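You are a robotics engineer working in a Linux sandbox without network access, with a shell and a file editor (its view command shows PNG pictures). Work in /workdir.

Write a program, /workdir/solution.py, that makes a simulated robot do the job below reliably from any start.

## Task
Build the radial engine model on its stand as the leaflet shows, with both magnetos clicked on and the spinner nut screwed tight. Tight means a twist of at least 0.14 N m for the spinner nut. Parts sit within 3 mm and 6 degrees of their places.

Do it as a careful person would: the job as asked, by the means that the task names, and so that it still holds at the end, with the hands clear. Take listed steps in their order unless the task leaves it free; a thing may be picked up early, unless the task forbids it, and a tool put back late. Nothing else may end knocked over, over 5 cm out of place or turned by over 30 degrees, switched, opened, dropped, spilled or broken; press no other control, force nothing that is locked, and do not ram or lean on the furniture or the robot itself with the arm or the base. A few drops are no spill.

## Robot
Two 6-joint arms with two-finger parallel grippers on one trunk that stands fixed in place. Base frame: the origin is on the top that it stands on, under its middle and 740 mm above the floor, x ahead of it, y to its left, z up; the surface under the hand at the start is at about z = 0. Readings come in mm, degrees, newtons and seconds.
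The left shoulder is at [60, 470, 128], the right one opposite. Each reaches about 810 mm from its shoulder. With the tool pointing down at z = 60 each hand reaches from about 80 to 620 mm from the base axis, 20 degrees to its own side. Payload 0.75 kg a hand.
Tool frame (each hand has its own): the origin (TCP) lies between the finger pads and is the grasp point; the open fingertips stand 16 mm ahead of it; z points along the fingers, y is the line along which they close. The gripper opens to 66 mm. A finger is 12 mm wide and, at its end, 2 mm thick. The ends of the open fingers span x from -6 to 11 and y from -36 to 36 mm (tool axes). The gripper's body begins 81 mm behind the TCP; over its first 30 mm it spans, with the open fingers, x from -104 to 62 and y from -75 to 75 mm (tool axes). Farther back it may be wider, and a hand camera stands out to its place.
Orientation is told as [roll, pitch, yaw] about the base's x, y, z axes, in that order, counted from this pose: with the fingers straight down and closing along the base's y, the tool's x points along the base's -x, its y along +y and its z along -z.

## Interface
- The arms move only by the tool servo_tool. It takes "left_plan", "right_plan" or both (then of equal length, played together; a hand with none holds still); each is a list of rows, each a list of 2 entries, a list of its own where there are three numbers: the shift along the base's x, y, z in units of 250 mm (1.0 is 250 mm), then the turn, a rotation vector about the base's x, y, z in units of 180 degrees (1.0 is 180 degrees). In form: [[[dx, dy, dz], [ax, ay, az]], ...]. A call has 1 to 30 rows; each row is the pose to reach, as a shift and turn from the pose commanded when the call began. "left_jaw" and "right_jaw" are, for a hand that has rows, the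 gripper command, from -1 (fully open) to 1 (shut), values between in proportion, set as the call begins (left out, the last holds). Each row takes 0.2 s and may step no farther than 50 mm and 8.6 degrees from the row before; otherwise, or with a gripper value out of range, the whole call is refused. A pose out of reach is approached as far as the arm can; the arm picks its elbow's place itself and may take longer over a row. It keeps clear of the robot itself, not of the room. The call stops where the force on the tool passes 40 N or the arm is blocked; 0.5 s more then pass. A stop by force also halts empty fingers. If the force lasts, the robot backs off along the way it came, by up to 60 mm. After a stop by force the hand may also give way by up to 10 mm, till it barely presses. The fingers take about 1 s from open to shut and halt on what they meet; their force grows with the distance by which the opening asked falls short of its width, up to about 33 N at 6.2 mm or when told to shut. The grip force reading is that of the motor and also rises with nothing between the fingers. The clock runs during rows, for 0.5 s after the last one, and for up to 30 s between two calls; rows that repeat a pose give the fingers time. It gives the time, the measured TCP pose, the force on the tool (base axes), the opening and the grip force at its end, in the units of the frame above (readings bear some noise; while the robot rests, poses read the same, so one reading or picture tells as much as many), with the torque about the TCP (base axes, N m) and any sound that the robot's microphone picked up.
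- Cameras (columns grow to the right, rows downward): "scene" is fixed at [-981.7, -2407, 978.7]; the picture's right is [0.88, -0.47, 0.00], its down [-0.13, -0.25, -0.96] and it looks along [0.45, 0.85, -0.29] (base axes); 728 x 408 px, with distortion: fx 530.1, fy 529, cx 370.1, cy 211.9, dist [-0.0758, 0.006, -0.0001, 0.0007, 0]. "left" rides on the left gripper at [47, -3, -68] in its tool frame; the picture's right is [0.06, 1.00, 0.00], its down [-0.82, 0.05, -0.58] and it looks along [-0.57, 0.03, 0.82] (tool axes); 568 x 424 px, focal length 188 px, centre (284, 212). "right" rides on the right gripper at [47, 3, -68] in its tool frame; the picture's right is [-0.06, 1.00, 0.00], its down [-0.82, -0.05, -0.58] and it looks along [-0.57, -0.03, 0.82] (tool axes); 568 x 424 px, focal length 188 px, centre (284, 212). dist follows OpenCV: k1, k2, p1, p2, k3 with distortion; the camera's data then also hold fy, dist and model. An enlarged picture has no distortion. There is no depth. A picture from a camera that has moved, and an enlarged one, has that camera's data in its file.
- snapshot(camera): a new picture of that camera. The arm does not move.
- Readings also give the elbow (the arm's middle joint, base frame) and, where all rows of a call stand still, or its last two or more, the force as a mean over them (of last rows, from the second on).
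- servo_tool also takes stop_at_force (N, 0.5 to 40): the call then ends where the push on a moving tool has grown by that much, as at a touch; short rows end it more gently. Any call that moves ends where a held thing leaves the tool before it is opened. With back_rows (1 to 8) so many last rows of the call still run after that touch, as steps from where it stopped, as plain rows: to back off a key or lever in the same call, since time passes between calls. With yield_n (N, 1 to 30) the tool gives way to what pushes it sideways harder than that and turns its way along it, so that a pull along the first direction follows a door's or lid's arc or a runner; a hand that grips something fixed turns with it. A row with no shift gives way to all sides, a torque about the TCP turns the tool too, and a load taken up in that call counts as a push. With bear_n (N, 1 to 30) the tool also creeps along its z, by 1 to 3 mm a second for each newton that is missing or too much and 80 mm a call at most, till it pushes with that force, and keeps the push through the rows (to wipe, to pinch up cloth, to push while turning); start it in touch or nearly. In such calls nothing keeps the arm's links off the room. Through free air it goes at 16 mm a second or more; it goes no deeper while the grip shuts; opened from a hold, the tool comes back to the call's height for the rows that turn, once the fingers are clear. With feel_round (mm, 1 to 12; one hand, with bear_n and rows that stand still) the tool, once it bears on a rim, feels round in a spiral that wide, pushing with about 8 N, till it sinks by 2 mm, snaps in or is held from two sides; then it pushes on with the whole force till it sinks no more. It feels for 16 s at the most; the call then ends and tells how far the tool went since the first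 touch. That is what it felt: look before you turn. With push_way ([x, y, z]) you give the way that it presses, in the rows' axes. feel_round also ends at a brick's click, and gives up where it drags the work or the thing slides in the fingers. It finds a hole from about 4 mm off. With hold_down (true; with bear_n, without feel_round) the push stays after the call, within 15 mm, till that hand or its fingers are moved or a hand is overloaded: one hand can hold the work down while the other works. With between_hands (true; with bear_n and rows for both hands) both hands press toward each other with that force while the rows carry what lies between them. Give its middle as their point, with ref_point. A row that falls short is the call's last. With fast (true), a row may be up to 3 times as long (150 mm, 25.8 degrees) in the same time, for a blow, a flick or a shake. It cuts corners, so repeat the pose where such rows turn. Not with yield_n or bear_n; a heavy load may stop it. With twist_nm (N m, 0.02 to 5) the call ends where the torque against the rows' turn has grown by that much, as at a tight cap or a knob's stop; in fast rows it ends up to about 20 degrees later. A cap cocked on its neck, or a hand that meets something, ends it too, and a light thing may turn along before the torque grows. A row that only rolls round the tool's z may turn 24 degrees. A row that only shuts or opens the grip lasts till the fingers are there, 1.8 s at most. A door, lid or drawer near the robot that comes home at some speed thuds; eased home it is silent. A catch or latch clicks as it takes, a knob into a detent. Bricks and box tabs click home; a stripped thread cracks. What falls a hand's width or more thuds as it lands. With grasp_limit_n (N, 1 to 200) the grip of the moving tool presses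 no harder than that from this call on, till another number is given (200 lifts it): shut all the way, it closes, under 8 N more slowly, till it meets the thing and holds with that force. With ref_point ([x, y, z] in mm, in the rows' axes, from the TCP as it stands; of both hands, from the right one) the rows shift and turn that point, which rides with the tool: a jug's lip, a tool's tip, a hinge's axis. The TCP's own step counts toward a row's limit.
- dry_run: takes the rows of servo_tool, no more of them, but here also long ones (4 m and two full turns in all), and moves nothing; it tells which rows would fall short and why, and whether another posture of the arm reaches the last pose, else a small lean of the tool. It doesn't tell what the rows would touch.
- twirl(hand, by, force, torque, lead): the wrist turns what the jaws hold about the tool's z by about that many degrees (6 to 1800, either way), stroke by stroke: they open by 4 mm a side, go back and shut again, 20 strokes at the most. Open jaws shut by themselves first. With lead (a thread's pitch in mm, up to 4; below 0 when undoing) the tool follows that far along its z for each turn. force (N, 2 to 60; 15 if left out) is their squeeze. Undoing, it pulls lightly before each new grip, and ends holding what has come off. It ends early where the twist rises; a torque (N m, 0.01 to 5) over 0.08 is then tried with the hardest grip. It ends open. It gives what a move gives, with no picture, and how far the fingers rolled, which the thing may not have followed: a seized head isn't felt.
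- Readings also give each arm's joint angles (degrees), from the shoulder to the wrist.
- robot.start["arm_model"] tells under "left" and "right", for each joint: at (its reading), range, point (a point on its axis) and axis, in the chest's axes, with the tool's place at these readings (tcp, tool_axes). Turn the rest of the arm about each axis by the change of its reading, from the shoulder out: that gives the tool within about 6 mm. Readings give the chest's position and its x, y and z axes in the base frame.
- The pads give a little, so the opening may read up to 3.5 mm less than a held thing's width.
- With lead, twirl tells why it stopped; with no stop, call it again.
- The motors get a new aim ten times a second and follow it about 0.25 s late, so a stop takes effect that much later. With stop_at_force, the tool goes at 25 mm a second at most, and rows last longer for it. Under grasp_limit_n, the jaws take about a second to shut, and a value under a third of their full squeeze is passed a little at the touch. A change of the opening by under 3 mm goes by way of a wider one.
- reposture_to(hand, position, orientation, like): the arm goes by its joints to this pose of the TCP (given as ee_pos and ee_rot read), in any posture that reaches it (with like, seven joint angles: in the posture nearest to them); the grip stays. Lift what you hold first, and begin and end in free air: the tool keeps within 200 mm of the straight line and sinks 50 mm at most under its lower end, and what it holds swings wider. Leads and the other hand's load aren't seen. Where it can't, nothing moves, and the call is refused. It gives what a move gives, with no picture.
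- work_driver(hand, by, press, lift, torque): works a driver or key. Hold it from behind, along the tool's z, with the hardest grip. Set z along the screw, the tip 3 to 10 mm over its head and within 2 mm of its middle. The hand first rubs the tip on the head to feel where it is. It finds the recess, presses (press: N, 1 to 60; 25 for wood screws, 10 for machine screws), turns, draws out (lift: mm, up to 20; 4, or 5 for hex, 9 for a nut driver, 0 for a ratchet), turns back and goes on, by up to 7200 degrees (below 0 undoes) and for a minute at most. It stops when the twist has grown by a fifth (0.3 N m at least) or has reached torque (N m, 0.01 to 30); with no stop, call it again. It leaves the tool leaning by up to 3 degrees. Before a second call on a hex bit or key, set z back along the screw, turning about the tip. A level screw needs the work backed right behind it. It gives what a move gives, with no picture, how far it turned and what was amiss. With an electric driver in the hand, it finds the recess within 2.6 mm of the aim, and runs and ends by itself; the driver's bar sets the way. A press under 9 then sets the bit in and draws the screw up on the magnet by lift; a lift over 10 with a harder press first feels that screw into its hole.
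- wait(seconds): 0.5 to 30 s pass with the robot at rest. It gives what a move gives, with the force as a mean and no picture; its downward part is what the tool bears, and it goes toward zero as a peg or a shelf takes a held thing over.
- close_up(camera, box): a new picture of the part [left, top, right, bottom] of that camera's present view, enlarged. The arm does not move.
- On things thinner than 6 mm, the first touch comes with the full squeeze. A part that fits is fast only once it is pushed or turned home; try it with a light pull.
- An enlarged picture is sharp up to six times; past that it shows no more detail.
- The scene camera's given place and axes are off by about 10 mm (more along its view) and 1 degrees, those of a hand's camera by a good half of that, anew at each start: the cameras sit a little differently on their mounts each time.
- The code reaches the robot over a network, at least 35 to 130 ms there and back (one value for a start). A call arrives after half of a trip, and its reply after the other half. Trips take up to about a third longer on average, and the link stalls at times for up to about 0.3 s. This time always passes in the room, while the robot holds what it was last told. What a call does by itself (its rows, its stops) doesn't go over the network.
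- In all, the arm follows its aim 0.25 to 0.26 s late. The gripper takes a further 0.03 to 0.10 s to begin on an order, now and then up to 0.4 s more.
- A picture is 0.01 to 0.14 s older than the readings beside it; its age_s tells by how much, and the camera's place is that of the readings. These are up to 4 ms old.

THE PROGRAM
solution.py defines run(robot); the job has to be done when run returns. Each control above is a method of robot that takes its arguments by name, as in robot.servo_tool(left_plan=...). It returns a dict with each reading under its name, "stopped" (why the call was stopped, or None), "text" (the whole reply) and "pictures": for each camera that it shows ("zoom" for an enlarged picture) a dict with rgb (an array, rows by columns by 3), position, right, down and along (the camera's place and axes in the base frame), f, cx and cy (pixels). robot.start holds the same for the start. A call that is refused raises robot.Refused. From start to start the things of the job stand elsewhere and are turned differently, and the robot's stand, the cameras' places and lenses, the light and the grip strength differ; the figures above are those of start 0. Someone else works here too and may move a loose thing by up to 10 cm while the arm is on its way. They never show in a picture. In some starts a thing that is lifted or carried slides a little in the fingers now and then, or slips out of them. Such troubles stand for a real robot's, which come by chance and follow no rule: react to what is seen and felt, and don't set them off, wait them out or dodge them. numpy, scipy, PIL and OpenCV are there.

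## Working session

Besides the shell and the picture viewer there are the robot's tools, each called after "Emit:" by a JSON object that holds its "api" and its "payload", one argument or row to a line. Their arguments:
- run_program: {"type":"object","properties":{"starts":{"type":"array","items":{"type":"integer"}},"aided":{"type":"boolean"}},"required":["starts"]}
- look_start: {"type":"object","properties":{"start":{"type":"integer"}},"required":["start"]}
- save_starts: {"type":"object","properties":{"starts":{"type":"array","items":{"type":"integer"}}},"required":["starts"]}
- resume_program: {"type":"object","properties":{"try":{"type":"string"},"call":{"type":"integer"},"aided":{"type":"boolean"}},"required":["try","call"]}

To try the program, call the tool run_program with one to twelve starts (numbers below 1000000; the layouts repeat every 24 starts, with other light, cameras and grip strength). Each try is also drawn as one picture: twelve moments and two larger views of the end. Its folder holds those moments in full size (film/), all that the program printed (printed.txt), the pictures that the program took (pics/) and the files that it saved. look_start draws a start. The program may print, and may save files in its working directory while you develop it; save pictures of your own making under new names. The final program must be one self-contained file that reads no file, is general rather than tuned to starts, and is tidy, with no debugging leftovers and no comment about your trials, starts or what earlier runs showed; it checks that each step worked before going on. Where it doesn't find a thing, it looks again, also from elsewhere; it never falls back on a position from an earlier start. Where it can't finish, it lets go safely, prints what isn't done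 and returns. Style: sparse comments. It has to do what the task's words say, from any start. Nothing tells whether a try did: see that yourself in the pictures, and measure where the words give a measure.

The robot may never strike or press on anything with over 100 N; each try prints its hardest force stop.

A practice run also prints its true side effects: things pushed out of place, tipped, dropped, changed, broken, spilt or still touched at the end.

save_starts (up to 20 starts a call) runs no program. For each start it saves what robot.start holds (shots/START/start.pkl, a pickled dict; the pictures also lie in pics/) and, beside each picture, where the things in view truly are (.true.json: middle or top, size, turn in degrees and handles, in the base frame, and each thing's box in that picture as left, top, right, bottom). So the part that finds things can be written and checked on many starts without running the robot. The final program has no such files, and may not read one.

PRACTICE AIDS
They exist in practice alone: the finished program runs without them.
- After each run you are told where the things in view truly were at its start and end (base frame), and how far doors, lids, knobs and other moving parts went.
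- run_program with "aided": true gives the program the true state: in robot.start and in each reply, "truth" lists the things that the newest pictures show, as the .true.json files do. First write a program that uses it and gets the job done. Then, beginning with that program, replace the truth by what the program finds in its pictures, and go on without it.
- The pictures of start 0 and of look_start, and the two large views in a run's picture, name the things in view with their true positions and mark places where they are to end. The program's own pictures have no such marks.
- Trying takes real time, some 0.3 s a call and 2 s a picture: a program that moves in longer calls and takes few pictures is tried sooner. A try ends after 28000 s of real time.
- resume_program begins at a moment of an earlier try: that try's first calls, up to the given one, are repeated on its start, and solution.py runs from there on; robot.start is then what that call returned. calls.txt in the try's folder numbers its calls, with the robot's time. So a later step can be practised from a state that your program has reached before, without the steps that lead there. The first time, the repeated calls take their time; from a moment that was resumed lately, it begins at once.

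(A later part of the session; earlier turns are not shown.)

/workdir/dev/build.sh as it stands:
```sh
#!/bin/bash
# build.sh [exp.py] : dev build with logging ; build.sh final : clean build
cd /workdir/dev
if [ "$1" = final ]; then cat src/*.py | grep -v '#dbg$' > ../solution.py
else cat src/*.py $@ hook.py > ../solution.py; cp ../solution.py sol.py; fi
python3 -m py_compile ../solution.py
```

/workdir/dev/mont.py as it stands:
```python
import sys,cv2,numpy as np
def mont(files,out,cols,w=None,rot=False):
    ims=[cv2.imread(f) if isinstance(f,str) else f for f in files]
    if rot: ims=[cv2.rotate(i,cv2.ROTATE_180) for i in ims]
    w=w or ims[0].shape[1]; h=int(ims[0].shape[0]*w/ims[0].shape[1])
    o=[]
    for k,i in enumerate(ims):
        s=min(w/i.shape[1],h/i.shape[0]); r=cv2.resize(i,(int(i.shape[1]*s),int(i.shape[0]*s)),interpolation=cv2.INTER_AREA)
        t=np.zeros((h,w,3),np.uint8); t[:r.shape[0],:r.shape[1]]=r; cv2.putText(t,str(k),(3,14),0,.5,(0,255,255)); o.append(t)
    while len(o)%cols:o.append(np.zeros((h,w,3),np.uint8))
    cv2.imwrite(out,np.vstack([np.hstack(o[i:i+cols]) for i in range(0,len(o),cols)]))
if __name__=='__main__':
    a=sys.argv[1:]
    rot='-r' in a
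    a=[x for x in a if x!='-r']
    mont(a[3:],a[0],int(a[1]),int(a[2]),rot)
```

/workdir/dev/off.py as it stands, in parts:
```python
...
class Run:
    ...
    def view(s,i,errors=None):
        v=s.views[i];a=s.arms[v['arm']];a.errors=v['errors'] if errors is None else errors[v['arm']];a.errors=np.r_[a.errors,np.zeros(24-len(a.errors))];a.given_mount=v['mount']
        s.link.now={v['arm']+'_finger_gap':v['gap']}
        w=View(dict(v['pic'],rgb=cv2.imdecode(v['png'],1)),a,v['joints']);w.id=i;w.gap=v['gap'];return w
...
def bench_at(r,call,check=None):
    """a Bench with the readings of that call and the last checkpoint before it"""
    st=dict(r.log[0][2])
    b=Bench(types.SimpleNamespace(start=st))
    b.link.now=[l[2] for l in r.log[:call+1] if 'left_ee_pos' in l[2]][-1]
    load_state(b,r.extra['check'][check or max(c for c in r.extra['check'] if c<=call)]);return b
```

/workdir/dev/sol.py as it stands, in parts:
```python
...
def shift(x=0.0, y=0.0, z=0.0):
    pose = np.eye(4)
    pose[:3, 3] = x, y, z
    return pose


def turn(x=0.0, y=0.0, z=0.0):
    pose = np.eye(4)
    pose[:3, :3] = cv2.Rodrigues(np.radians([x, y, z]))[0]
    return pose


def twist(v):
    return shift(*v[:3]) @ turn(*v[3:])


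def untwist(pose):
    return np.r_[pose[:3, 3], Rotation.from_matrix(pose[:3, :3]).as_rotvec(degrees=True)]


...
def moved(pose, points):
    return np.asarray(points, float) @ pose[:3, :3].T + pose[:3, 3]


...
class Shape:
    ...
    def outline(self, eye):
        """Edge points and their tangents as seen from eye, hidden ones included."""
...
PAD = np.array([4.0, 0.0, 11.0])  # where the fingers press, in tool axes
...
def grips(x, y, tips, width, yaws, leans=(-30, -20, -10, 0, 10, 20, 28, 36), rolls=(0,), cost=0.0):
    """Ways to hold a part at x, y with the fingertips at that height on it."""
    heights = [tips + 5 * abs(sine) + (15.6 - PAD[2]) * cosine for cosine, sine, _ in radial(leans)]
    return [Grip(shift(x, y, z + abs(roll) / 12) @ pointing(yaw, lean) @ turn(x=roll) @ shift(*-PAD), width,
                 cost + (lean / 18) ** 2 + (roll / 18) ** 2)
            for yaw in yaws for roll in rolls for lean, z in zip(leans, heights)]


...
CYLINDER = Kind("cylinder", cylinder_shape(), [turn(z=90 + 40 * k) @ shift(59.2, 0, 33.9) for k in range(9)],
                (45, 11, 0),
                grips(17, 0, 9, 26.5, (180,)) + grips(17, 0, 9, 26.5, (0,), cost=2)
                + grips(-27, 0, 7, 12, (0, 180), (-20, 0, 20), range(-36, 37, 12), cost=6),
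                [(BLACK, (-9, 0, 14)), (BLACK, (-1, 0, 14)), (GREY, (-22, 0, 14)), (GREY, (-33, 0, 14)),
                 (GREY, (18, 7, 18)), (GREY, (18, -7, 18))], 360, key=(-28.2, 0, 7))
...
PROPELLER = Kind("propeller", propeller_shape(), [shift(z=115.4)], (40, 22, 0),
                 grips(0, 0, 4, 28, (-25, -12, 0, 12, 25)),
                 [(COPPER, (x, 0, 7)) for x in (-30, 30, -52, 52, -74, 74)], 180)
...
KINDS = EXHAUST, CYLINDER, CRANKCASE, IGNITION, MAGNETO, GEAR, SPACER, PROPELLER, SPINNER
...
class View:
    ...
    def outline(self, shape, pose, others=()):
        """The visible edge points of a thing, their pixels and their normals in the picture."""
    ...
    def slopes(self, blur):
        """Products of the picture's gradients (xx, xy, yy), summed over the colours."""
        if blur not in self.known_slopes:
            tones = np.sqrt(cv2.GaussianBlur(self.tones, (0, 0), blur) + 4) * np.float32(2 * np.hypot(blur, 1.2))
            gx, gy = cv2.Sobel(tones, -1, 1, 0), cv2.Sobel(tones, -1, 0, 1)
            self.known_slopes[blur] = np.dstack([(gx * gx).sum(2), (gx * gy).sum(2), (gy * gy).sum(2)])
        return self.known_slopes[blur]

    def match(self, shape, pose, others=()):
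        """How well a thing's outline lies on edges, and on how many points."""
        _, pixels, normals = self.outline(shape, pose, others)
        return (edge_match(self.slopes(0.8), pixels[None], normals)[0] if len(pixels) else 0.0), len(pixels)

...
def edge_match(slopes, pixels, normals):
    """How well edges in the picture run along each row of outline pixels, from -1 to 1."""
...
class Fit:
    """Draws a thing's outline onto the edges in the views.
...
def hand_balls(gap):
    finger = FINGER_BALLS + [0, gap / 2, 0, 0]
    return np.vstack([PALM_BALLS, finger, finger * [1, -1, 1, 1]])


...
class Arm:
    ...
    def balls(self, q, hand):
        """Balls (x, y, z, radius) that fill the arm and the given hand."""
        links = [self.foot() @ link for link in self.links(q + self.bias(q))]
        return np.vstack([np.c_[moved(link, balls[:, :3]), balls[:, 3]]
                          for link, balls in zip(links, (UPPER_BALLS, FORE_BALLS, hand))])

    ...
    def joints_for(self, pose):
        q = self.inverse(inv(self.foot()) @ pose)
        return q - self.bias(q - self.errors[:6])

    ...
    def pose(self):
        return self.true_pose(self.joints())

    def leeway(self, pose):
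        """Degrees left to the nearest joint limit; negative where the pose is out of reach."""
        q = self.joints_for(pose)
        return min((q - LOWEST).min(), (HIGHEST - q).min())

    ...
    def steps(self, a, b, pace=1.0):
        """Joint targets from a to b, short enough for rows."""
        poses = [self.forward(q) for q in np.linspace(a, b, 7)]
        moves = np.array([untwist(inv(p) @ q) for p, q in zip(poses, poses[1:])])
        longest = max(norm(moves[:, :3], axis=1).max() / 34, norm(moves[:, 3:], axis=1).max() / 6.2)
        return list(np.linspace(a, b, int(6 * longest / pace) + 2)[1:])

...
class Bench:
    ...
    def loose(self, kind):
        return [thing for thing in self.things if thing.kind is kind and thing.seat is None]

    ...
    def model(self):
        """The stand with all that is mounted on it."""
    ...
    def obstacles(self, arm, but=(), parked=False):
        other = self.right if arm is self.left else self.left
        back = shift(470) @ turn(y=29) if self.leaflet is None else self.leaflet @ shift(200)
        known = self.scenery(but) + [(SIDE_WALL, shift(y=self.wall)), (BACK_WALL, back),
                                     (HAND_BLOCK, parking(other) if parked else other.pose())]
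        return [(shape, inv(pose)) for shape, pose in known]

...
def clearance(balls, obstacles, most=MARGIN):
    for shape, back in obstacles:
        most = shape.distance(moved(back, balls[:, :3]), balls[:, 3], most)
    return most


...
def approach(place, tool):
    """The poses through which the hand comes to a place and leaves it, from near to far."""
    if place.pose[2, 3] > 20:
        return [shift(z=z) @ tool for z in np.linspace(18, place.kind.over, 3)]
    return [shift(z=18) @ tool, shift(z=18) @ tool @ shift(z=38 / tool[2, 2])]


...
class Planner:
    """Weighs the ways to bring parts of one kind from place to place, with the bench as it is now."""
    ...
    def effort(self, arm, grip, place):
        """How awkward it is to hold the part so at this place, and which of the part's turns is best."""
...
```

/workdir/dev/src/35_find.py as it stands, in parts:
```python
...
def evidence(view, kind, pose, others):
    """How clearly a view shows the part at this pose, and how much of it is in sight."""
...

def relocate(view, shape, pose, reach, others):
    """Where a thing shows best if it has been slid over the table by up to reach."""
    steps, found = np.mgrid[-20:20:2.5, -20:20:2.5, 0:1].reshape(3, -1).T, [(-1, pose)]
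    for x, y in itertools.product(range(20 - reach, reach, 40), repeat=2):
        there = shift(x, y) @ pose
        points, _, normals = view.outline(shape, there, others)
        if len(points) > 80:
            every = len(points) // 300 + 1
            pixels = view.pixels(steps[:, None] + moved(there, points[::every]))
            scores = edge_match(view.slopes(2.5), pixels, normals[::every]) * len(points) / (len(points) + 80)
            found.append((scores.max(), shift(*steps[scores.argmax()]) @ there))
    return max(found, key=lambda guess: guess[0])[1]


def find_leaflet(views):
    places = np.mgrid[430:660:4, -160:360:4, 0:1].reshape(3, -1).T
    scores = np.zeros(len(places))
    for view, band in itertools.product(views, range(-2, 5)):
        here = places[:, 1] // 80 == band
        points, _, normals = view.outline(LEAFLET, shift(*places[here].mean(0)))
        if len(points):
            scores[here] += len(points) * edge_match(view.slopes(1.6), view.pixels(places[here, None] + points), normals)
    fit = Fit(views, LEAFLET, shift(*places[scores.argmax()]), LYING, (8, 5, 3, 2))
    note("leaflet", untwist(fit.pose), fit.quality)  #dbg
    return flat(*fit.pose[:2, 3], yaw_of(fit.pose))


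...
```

```bash
cd /workdir/dev; cat > d2.py <<'E'
from off import *
r=Run('024_start1')
print(r.log[0][2]['arm_model']['left']['range'])
b=bench_at(r,357);src=b.loose(CYLINDER);P=Planner(b,CYLINDER,src[0]);print(len(P.seats),b.left.errors[:6])
for a in b.arms:
  for g in CYLINDER.grips[:16]:
    tool=P.seats[0].pose@g.tool
    ob=b.obstacles(a,[src[0]],True)
    print(a.name,round(g.cost,1),P.effort(a,g,src[0])[0],P.effort(a,g,P.seats[0])[0],round(a.leeway(tool),1),round(clearance(a.balls(a.joints_for(tool),hand_balls(33.5)),ob,20),1),moved(inv(tool)@b.stand,[0,0,137.7]))
E
python3 d2.py; python3 - <<'E'
import cv2,numpy as np
ims=[cv2.imread('/workdir/runs/024_start1/film/'+f) for f in ('04_160s.png','07_406s.png')]
print(ims[0].shape);cv2.imwrite('/tmp/m.png',np.hstack(ims))
E
```

```text
[[-175.0, 175.0], [-104.0, 70.0], [0.0, 0.0], [2.0, 178.0], [-175.0, 175.0], [-105.0, 126.0], [-175.0, 175.0]]
1 [ 0.61  0.33  0.73 -1.33 -1.8   0.85]
left 2.8 0.449238240512607 inf 4.2 -8.9 [ -17.83    0.   -103.58]
left 1.2 0.2556066358079894 inf -0.8 4.1 [-37.24  -0.   -98.48]
left 0.3 0.18126476220937915 inf -3.0 5.2 [-55.52   0.   -90.28]
left 0.0 0.1596365959835647 inf -4.1 7.1 [-72.2   0.  -79.2]
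left 0.3 0.1565157195770837 inf -4.5 10.0 [-86.57   0.   -63.81]
left 1.2 0.22454732976805214 inf -15.5 2.0 [-97.96   0.   -46.35]
left 2.4 0.45271085332295324 inf -15.5 -8.5 [-104.78    0.    -31.27]
left 4.0 2.2584490516503544 inf -15.5 -7.6 [-109.45    0.    -15.52]
left 4.8 1.4141926055842213 inf -15.5 -9.3 [114.15   0.   -27.38]
left 3.2 1.5962629653059268 inf -15.5 -0.4 [105.96  -0.   -46.35]
left 2.3 2.186868487132495 inf 2.5 10.1 [ 94.57  -0.   -63.81]
left 2.0 inf 0.3433076680335089 22.9 8.4 [ 80.2  -0.  -79.2]
left 2.3 inf inf 31.4 -5.9 [ 63.52   0.   -90.28]
left 3.2 inf inf 37.8 -18.4 [ 45.24   0.   -98.48]
left 4.4 inf inf 41.6 -9.5 [  29.78    0.   -102.82]
left 6.0 inf inf 44.3 -11.8 [  13.84   -0.   -105.1 ]
right 2.8 2.08150882890278 inf -14.5 -5.2 [ -17.83    0.   -103.58]
right 1.2 inf inf -14.5 -2.1 [-37.24  -0.   -98.48]
right 0.3 inf inf -14.5 4.2 [-55.52   0.   -90.28]
right 0.0 inf inf 1.6 7.1 [-72.2   0.  -79.2]
right 0.3 inf inf 10.5 10.0 [-86.57   0.   -63.81]
right 1.2 inf 1.215319116137652 15.6 10.1 [-97.96   0.   -46.35]
right 2.4 inf 1.1347509008952972 16.3 10.1 [-104.78    0.    -31.27]
right 4.0 inf 1.2824534622437405 16.2 10.0 [-109.45    0.    -15.52]
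right 4.8 inf 1.1231518217497547 16.4 10.3 [114.15   0.   -27.38]
right 3.2 inf 1.1726409698836417 15.9 10.2 [105.96  -0.   -46.35]
right 2.3 inf inf 12.0 10.1 [ 94.57  -0.   -63.81]
right 2.0 0.37013201070747903 inf 4.0 8.4 [ 80.2  -0.  -79.2]
right 2.3 0.2691996352938701 inf -14.5 -5.4 [ 63.52   0.   -90.28]
right 3.2 0.23318817250765267 inf -14.5 -8.1 [ 45.24   0.   -98.48]
right 4.4 0.23673668599567738 inf -14.5 -3.4 [  29.78    0.   -102.82]
right 6.0 0.3275837618556562 inf -14.5 -6.1 [  13.84   -0.   -105.1 ]
(400, 640, 3)
```

View /tmp/m.png

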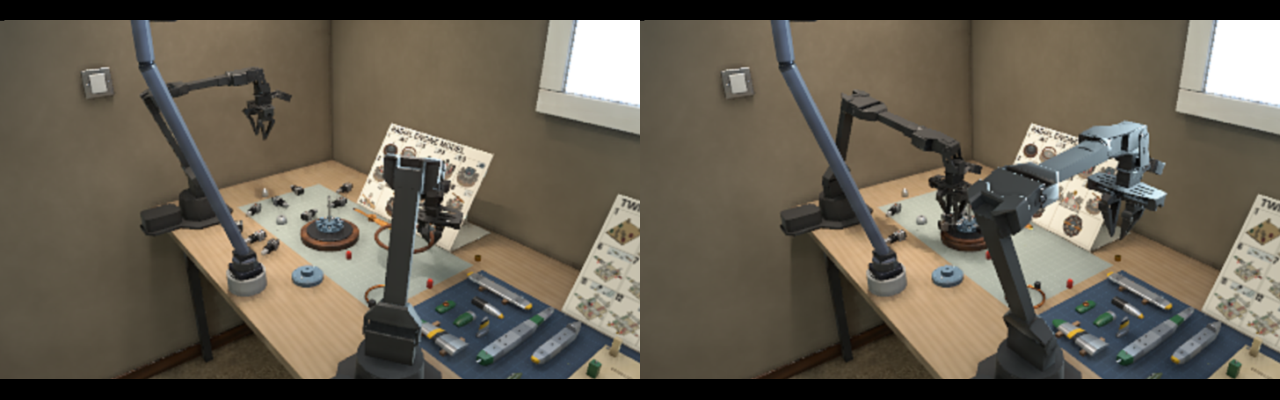

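```bash
cd /workdir/dev; for s in 7 4 23 0 2; do echo == $s; grep -v -E 'settle|dry_run' ../runs/024_start$s/notes.txt | awk '/PICK/{f=0} /PICK mag/{f=1} f' | grep -v -E 'lying|grasp|stand' | cut -c1-120; done; cat > d2.py <<'E'
from off import *
r=Run('024_start7')
b=bench_at(r,466);src=b.loose(PROPELLER);P=Planner(b,PROPELLER,src[0]);print(untwist(b.leaflet),untwist(src[0].pose),untwist(b.stand))
for a in b.arms:
  for g in PROPELLER.grips:
   for t in PROPELLER.turns:
    tool=src[0].pose@t@g.tool
    ob=b.obstacles(a,[src[0]],True)
    ps=[tool,*approach(src[0],tool)]
    lw=min(a.leeway(p) for p in ps)
    cl=np.array([[clearance(a.balls(a.joints_for(p),hand_balls(40)),[o],20) for o in ob] for p in ps])
    if lw>0 and cl.min()>-5:print(a.name,PROPELLER.grips.index(g)//8,round(g.cost,1),round(lw,1),cl.min(1),cl.argmin(1),P.effort(a,g,P.seats[0])[0])
E
python3 d2.py
```

```text
== 7
[c370 v106 t671] PICK magneto 1.98 right 1.23 [ 552.28 -193.65] 
[c379 v108 t690]   held magneto 14.40 0.84 42 [-0.62 -0.29  1.71 -0.05  0.2   0.04]
[c379 v108 t690] DELIVER 0.46 [354.6   61.25  67.3 ]
[c384 v110 t697]   held magneto 14.40 0.79 43 [ 0.11  0.01 -0.13  0.05 -0.04 -0.02]
[c387 v111 t704]   lower -3 [ 2.71 -2.26  7.39 -0.57 -0.99 -0.36] [ 3.5  5.  11. ] 14.40
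[c388 v111 t710]   > servo_tool stopped in row 3 (right hand): it sank and bears again, or is held from two sides; the c
[c389 v111 t711]   lower -3 [ 0.13  0.15  0.43 -0.03 -0.28  0.23] [-6.7 -9.9  0.8] 14.40
[c390 v111 t712]   lower -2 [ 0.2   0.11  0.42  0.06 -0.18  0.27] [ -5.9 -11.    0.1] 14.40
[c394 v112 t717]   seated magneto (0.5968221426010132, 40) [ 0.17 -0.79  0.33 -0.18 -0.17 -0.  ]
[c394 v112 t717] PICK magneto 5.89 right 4.00 [ 599.25 -286.89] 
[c403 v114 t736]   held magneto 14.40 0.66 46 [-0.54 -0.4   2.55  0.22  0.42 -0.  ]
[c403 v114 t736] DELIVER 1.69 [357.65 119.27  67.3 ]
[c408 v116 t744]   held magneto 14.40 0.83 17 [ 0.13 -0.03 -0.15  0.    0.09  0.01]
[c413 v117 t758]   > servo_tool None heard: snap
[c413 v117 t758]   lower -3 [ 0.82 -0.38  0.5   0.04 -0.16 -0.1 ] [ 0.6 -0.5  3.8] 14.40
[c414 v117 t759]   lower -2 [ 0.62 -0.08  0.81  0.29 -0.15 -0.12] [-4.6 -8.7 -1.6] 14.40
[c418 v118 t764]   seated magneto (0.4207468032836914, 10) [ 0.5  -0.26  0.19  0.26  0.16  0.  ]
== 4
[c398 v111 t716] PICK magneto 0.78 right 0.00 [ 346.39 -344.37] 
[c406 v113 t734]   held magneto 14.50 0.85 37 [-0.4  -0.59  1.12  0.04  0.15  0.07]
[c406 v113 t734] DELIVER 0.51 [342.79   0.49  67.3 ]
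[c411 v115 t741]   held magneto 14.50 0.74 37 [-0.02 -0.04  0.48 -0.03  0.22  0.01]
[c414 v116 t747]   > servo_tool None heard: snap
[c414 v116 t747]   lower -3 [-0.2  -0.12  0.21 -0.03 -0.17  0.01] [-0.5 -2.9  6.3] 14.50
[c415 v116 t748]   lower -2 [-0.18  0.17  0.28  0.18  0.02 -0.01] [ -7.1 -11.5  -1.5] 14.50
[c419 v117 t753]   seated magneto (0.7310218811035156, 36) [ 0.2  -0.05  0.39  0.06 -0.12  0.  ]
[c419 v117 t753] PICK magneto 1.95 right 1.23 [ 554.48 -237.26] 
[c428 v119 t770]   held magneto 14.30 0.81 41 [-0.28 -0.54  1.28 -0.    0.27  0.16]
[c428 v119 t770] DELIVER 1.36 [342.08  58.13  67.3 ]
[c433 v121 t778]   held magneto 14.30 0.66 12 [ 0.19 -0.   -0.23  0.3  -0.05 -0.11]
[c436 v122 t784]   > servo_tool None heard: snap
[c436 v122 t784]   lower -3 [-0.41 -0.1   0.4  -0.14 -0.23 -0.03] [-0.2  0.   6.2] 14.30
[c437 v122 t786]   lower -2 [-0.35 -0.07  0.38 -0.04 -0.13 -0.01] [-5.6 -9.8  0. ] 14.30
[c441 v123 t790]   seated magneto (0.6185457110404968, 8) [-0.01  0.08 -0.   -0.06 -0.01 -0.  ]
== 23
[c405 v114 t715] PICK magneto 1.24 right 0.31 [ 259.56 -228.61] 
[c414 v116 t734]   held magneto 14.90 0.81 39 [ 0.06 -0.25  0.22 -0.09  0.13  0.02]
[c414 v116 t734] DELIVER 0.74 [330.08  48.15  67.3 ]
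[c419 v118 t741]   held magneto 14.90 0.69 39 [ 0.11 -0.   -0.02 -0.07  0.09  0.01]
[c424 v119 t756]   > servo_tool None heard: snap
[c424 v119 t756]   lower -3 [ 0.16  0.03  0.55  0.03 -0.15 -0.07] [ 2.6  4.6 11.3] 14.90
[c425 v119 t757]   lower -2 [ 0.24 -0.05  0.65  0.03 -0.05 -0.07] [-1.3 -1.3  6. ] 14.90
[c429 v120 t762]   seated magneto (0.7438063025474548, 53) [ 0.38  0.02  0.39  0.1   0.25 -0.01]
[c429 v120 t762] PICK magneto 4.18 right 2.42 [ 292.39 -331.11] 
[c438 v122 t780]   held magneto 14.90 0.85 44 [ 0.15 -0.19  0.52  0.17  0.17 -0.06]
[c438 v122 t780] DELIVER 1.43 [330.83 106.3   67.3 ]
[c443 v124 t788]   held magneto 14.90 0.49 13 [ 0.26  0.03 -0.27 -0.31  0.78  0.17]
[c448 v125 t801]   lower -3 [ 0.39 -0.36  1.02  0.04 -0.26 -0.16] [0.9 0.5 3.9] 14.90
[c449 v125 t803]   > servo_tool None heard: snap
[c449 v125 t803]   lower -7 [-0.2  -0.11  0.02  0.13 -0.26 -0.21] [ 2.4  1.1 10.1] 14.90
[c450 v125 t804]   lower -2 [-0.22  0.11  4.12  0.04 -0.06  0.15] [ -5.8 -10.6  -3.5] 14.90
[c454 v126 t808]   seated magneto (0.21521641314029694, 19) [ 0.85 -0.13  0.66  0.97  0.16  0.  ]
== 0
[c400 v109 t714] PICK magneto 4.10 right 2.42 [ 469.99 -188.64] 
[c409 v111 t733]   held magneto 14.30 0.87 43 [-0.46 -0.26  1.74  0.34  0.31 -0.12]
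[c409 v111 t733] DELIVER 0.94 [324.59 136.38  67.3 ]
[c414 v113 t740]   held magneto 14.20 0.82 43 [ 0.09  0.01 -0.05 -0.01  0.1   0.  ]
[c419 v114 t754]   > servo_tool None heard: snap
[c419 v114 t754]   lower -3 [ 0.44  0.23 -0.28  0.12  0.15 -0.06] [1.4 2.4 9.6] 14.20
[c420 v114 t755]   lower -2 [ 0.56  0.09 -0.17  0.12  0.24  0.15] [-0.8 -3.4  5.8] 14.20
[c424 v115 t760]   seated magneto (0.6791265606880188, 40) [ 0.56 -0.18 -0.13 -0.02 -0.16  0.  ]
[c424 v115 t760] PICK magneto 1.82 right 1.23 [ 604.86 -151.24] relay
[c433 v117 t777]   held magneto 14.10 0.85 42 [-0.63 -0.34  1.53  0.02  0.16  0.09]
[c433 v117 t777] DELIVER 0.17 [130.     1.65   0.  ]
[c435 v118 t782]   held magneto 14.10 0.84 42 [ 0.01 -0.01  0.02 -0.03 -0.02  0.01]
[c437 v118 t786]   lower -2 [ 0.93 -0.42 -0.82  0.09 -0.22 -0.37] [0.7 1.1 6.8] 14.10
[c440 v118 t791] PICK magneto 0.52 left 0.00 [130.     1.65] 
[c449 v120 t812]   held magneto 14.40 0.80 34 [-0.03 -0.    0.35 -0.    0.25  0.  ]
[c449 v120 t812] DELIVER 0.48 [325.84 194.21  67.3 ]
[c454 v122 t819]   held magneto 14.40 0.65 34 [ 0.14 -0.02 -0.26 -0.01 -0.04 -0.  ]
[c459 v123 t831]   > servo_tool None heard: snap
[c459 v123 t831]   lower -3 [ 0.44  0.27  0.04  0.11 -0.03  0.11] [-0.6 -0.2  9.1] 14.40
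[c460 v123 t832]   lower -2 [ 0.48  0.31  0.13  0.01 -0.12  0.31] [-0.4 -0.7 -2.6] 14.40
[c464 v124 t836]   seated magneto (0.8215827941894531, 51) [ 0.2   0.19  0.55 -0.21  0.21 -0.  ]
== 2
[c454 v127 t864] PICK magneto 1.00 left 0.31 [289.01 -61.15] 
[c463 v129 t888]   held magneto 14.30 0.78 37 [-0.05  0.    0.12 -0.16  0.13  0.03]
[c463 v129 t888] DELIVER 0.36 [349.22  97.08  67.3 ]
[c468 v131 t895]   held magneto 14.30 0.81 38 [ 0.07 -0.01 -0.07  0.08  0.15 -0.01]
[c471 v132 t902]   > servo_tool None heard: snap
[c471 v132 t902]   lower -3 [-0.07  0.07  0.43  0.28 -0.25  0.19] [ 0.5 -0.3 11.2] 14.30
[c472 v132 t903]   lower -2 [-0.19 -0.32  0.64  0.29 -0.16 -0.02] [-1.8  2.6  0.4] 14.30
[c476 v133 t908]   seated magneto (0.6867347359657288, 56) [-0.09 -0.1   0.76  0.28  0.2   0.01]
[c476 v133 t908] PICK magneto 1.15 right 0.31 [ 464.18 -244.41] 
[c485 v135 t927]   held magneto 14.80 0.76 38 [-0.61 -0.47  2.02  0.01  0.21  0.13]
[c485 v135 t927] DELIVER 0.60 [345.2   39.22  67.3 ]
[c490 v137 t934]   held magneto 14.80 0.69 38 [ 0.1   0.02 -0.13 -0.1   0.01  0.01]
[c493 v138 t941]   > servo_tool None heard: snap
[c493 v138 t941]   lower -3 [ 0.39 -0.25 -0.05  0.05 -0.49  0.14] [ 2.5  5.3 10.8] 14.80
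[c494 v138 t942]   lower -2 [ 0.38 -0.35  0.06  0.05 -0.39  0.13] [-3.  -2.2  4. ] 14.80
[c498 v139 t946]   seated magneto (0.7697019577026367, 40) [ 0.59 -0.24  0.24  0.04 -0.49  0.  ]
[541.1   81.48   0.     0.     0.    -0.03] [480.74  69.7    0.     0.     0.    91.91] [355.82  89.96   0.    -0.    -0.   -92.59]
left 4 0.0 5.8 [-1.4   0.6   8.07] [13 13 13] 0.25023305543321533
```

```bash
cd /workdir/runs; for d in 0*_start*; do [ -f $d/notes.txt ] && echo $d $(grep -m1 '\] stand' $d/notes.txt | sed 's/.*stand//' | awk '{print $1,$2,$3}') $(grep -m1 '\] leaflet' $d/notes.txt | sed 's/.*leaflet//'| awk '{print $1,$2,$3}') $(grep -m1 '\] propeller' $d/notes.txt | sed 's/.*propeller//' | cut -c1-32); done | awk 'NF>6' | tail -22; grep -h seated 024*/notes.txt | grep -E 'exhaust|ignition|cylinder' | sed 's/.*seated//' | tr -d '(),[]' | awk '{n=NF; printf "%s %.2f %d %.1f %.1f %.1f %.1f %.1f %.1f\n",$1,$(n-7),$(n-6),$(n-5),$(n-4),$(n-3),$(n-2),$(n-1),$n}' | sort -k1,1 -k2,2n | awk '{c[$1]++; if(c[$1]<=6)print}'
```

```text
012_start4 [321.34 51.07 0. [537.36 33.42 0.64 [(0.65, array([472., -5.])), (
024_start0 [325.01 165.7 0. [537.77 181.65 0.85 [(0.73, array([454., 191.])), (
024_start1 [ 322.52 79.68 [538.05 4.05 0.63 [(0.66, array([500., 88.]))]
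024_start2 [346.69 68.25 0. [532.71 77.48 0.78 [(0.66, array([483., 72.])), (
024_start23 [330.26 77.44 0. [530.37 90.28 1.16 [(0.7, array([478., 93.])), (0
024_start4 [342.08 28.79 0. [537.63 33.4 1.16 [(0.64, array([468., -10.])), (
024_start7 [355.75 90.41 0. [541.1 81.48 1.13 [(0.56, array([481., 70.]))]
cylinder 0.39 134 0.1 -0.3 0.2 -0.5 1.2 -0.6
cylinder 0.41 125 0.6 0.3 1.3 0.5 0.5 -0.2
cylinder 0.41 126 0.7 0.2 1.4 -0.4 -0.3 0.1
cylinder 0.41 133 0.4 0.0 -1.0 -0.3 -0.9 -0.2
cylinder 0.42 124 0.2 -0.0 0.3 0.2 1.8 -0.3
cylinder 0.42 126 -0.1 0.1 0.1 0.0 -0.8 0.4
exhaust 0.76 57 -0.5 -0.5 0.4 -0.4 -0.2 -0.0
exhaust 0.79 64 0.2 0.2 0.9 0.3 -0.5 -0.0
exhaust 0.81 55 0.2 -0.3 0.6 -0.4 -0.2 0.0
exhaust 0.84 54 1.1 0.6 0.6 -0.1 -0.1 -0.0
exhaust 0.85 50 0.2 0.1 0.3 0.6 -0.2 -0.0
exhaust 0.87 55 0.9 0.0 0.7 0.2 -0.2 -0.0
ignition 0.52 102 -0.5 1.2 0.0 0.5 2.7 -0.1
ignition 0.56 83 0.1 -0.2 -0.8 1.6 0.8 1.5
ignition 0.60 109 0.1 -0.6 -0.5 -0.8 2.4 -0.6
ignition 0.60 91 0.4 -0.7 -0.5 0.3 -0.7 0.6
ignition 0.67 72 -0.3 -0.3 -0.3 1.6 -0.5 -0.2
```

```bash
cd /workdir/dev; cp -r src bak/src_024; python3 - <<'E'
import re
def sub(f,a,b):
    s=open(f).read(); assert s.count(a)==1,(f,a,s.count(a)); open(f,'w').write(s.replace(a,b))
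s=open('src/35_find.py').read()
i=s.index('def relocate');j=s.index('def find_leaflet')
s=s[:i]+'''def lattice(reach, step):
    """Shifts in the x-y plane."""
    return np.mgrid[-reach:reach + 0.01:step, -reach:reach + 0.01:step, 0:1].reshape(3, -1).T


def hunt(view, shape, poses, steps, others):
    """Each pose, shifted by the step that lays its outline best on edges; the best of them first."""
    found = []
    for pose in poses:
        points, _, normals = view.outline(shape, pose, others)
        if len(points):
            every = len(points) // 200 + 1
            pixels = view.pixels(steps[:, None] + moved(pose, points[::every]))
            scores = edge_match(view.slopes(2.5), pixels, normals[::every])
            found.append((scores.max(), len(points), shift(*steps[scores.argmax()]) @ pose))
    few = max((count for _, count, _ in found), default=0) / 4
    return [pose for _, _, pose in sorted(found, key=lambda guess: -guess[0] * guess[1] / (guess[1] + few))]


def pin_down(view, kind, expected, poses, steps, slack, others, about=None):
    """A part's pose and the evidence for it: near the expected one, unless it shows better at one of the others."""
    judged = []
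    for pose in [expected, *hunt(view, kind.shape, poses, steps, others)[:5]]:
        pose = Fit([view], kind.shape, pose, slack, (5, 3, 2, 1.5), others, about).pose
        score, count = evidence(view, kind, pose, others)
        judged.append((score - (0.03 + 3 / (count + 1) if judged else 0), pose))
    return max(judged, key=lambda guess: guess[0])


'''+s[j:]
open('src/35_find.py','w').write(s)
E
./build.sh; cat > t6.py <<'E'
# held-pose search on recorded views, with the prior disturbed
from off import *
import time,re
HELD=(3,0.6,3,2,6,2)
def held(view,kind,expected,others):
    about=view.tool@shift(*PAD);rel=inv(about)@expected
    poses=[about@turn(y=p)@rel for p in range(-30,31,3)]+[about@turn(x=r,y=p)@rel for r in(-16,-8,8,16) for p in (-12,-6,0,6,12)]
    if kind.period==180: poses+=[expected@turn(z=y) for y in (-12,-9,-6,-3,3,6,9,12)]
    return pin_down(view,kind,expected,poses,lattice(7,.5)@about[:3,[0,2,1]].T,HELD,others,about)
g=np.random.default_rng(0)
for name in sys.argv[1:]:
    r=Run(name)
    for l in open(r.dir+'/notes.txt'):
        m=re.match(r'\[c(\d+) v(\d+) t\d+\]   held (\D+) [\d.]+ (\S+)',l)
        if not m or (g.random()>.35 and float(m[4])>.53):continue
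        kind=[k for k in KINDS if k.name==m[3]][0];b=bench_at(r,int(m[1]));v=r.view(int(m[2]));p0=r.views[int(m[2])]['shown'][-1][0]
        others=[(b.model(),b.stand)];about=v.tool@shift(*PAD);t=time.time()
        s1,p1=held(v,kind,p0,others);t=time.time()-t
        d=twist([g.uniform(-5,5),0,g.uniform(-5,5),0,g.uniform(-25,25),0])
        s2,p2=held(v,kind,about@d@inv(about)@p1,others)
        e=lambda a,b:untwist(inv(about)@a@inv(b)@about).round(1)
        if abs(e(p1,p0)).max()>2 or abs(e(p2,p1)[:5]/[1,1,1,3,3]).max()>1: print(m[2],kind.name[:6],m[4],'%.2f'%s1,e(p1,p0),'%.2f'%s2,e(p2,p1),'%.1fs'%t)
        else: print('.',end='')
E
python3 t6.py 024_start1 024_start4
```

```text
.....50 cylind 0.48 0.48 [ 0.   0.   0.  -0.1 -0.   0. ] 0.44 [-0.1  0.1 -1.3 -1.3  1.8  0.1] 0.6s
.........93 cylind 0.29 0.43 [-0.3 -0.3  2.4  6.5 16.2  0.7] 0.44 [-1.4  0.1  2.7  2.4  1.2 -0.3] 0.5s
94 cylind 0.30 0.47 [ 0.2 -0.3 -0.9  9.8 10.3  0.1] 0.46 [-0.   0.  -0.   0.8  0.  -0.2] 0.5s
99 cylind 0.38 0.59 [-0.2 -0.1 -0.5  0.5 -4.8 -0. ] 0.59 [ 0. -0. -0.  0.  0. -0.] 0.6s
100 cylind 0.34 0.54 [-0.4 -0.1 -0.1  0.4 -5.3  0.1] 0.54 [-0.  0.  0.  0. -0. -0.] 0.6s
....113 cylind 0.49 0.49 [ 0. -0. -0.  0.  0.  0.] 0.46 [-3.5  0.   1.3  0.8  2.2  0.2] 0.6s
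.........130 cylind 0.33 0.47 [-0.3 -0.  -0.8 -0.5 -4.   0.4] 0.45 [ 0.   0.   0.1 -0.2 -0.1  0.1] 0.4s
131 cylind 0.41 0.41 [-0.4 -0.2 -0.9  1.  -5.   0.4] 0.39 [-0.  -0.   0.1 -0.  -0.1  0. ] 0.4s
.34 cylind 0.52 0.53 [ 0.   0.   0.  -0.1 -0.   0. ] 0.51 [-0.   0.   1.5  0.9 -2.   0.1] 0.4s
.38 cylind 0.51 0.51 [-0.  -0.   0.   0.1 -0.  -0. ] 0.46 [-0.4  0.1 -1.3 -0.6  2.   0. ] 0.5s
43 cylind 0.32 0.33 [ 0.1 -0.1 -0.3  0.5 -0.6  0.3] 0.31 [ 0.2  0.2 -0.4 -1.1 -4.1 -0.3] 0.5s
45 cylind 0.30 0.39 [ 0.1 -0.  -1.  -1.6 -7.6  0.1] 0.39 [-0.1  0.  -0.4 -0.8  0.5  0.1] 0.5s
52 cylind 0.31 0.46 [ 0.3  0.  -1.1 -0.4 -5.2 -0.1] 0.48 [ 0.  -0.   0.9  0.4 -1.5  0.1] 0.5s
.59 cylind 0.53 0.51 [-0.   0.   0.  -0.4 -0.  -0. ] 0.50 [-0.2 -0.1 -1.1  0.5  1.7 -0.1] 0.5s
..69 cylind 0.33 0.52 [ 0.  -0.1 -1.7 -0.3 -3.1  0.3] 0.52 [-0.  0.  0. -0. -0.  0.] 0.5s
71 cylind 0.33 0.42 [ 0.2  0.  -0.8 -1.3 -5.5  0.5] 0.42 [ 0. -0. -0. -0.  0. -0.] 0.6s
73 cylind 0.33 0.41 [ 0.3 -0.  -1.5 -1.  -4.7 -0.1] 0.44 [-0.   0.  -1.  -0.7  1.3  0.1] 0.5s
80 cylind 0.53 0.53 [ 0. -0. -0. -0.  0.  0.] 0.49 [-0.3 -0.2 -1.1  1.4  1.7 -0.2] 0.5s
...94 cylind 0.49 0.44 [ 0.  -0.   0.   0.1  0.1  0.1] 0.44 [-0.5 -0.2  1.3  1.3 14.6 -0.4] 0.5s
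..........147 spinne 0.69 0.70 [  1.1   0.    1.6  -0.1 -13.9  -0. ] 0.63 [-0.4 -0.  -3.   0.1  8.5 -0. ] 0.4s
150 spinne 0.59 0.66 [  0.4  -0.   -0.1  -0.8 -14.1  -0.1] 0.59 [-0.7  0.   2.7 -0.5 -0.4 -0.1] 0.4s
```

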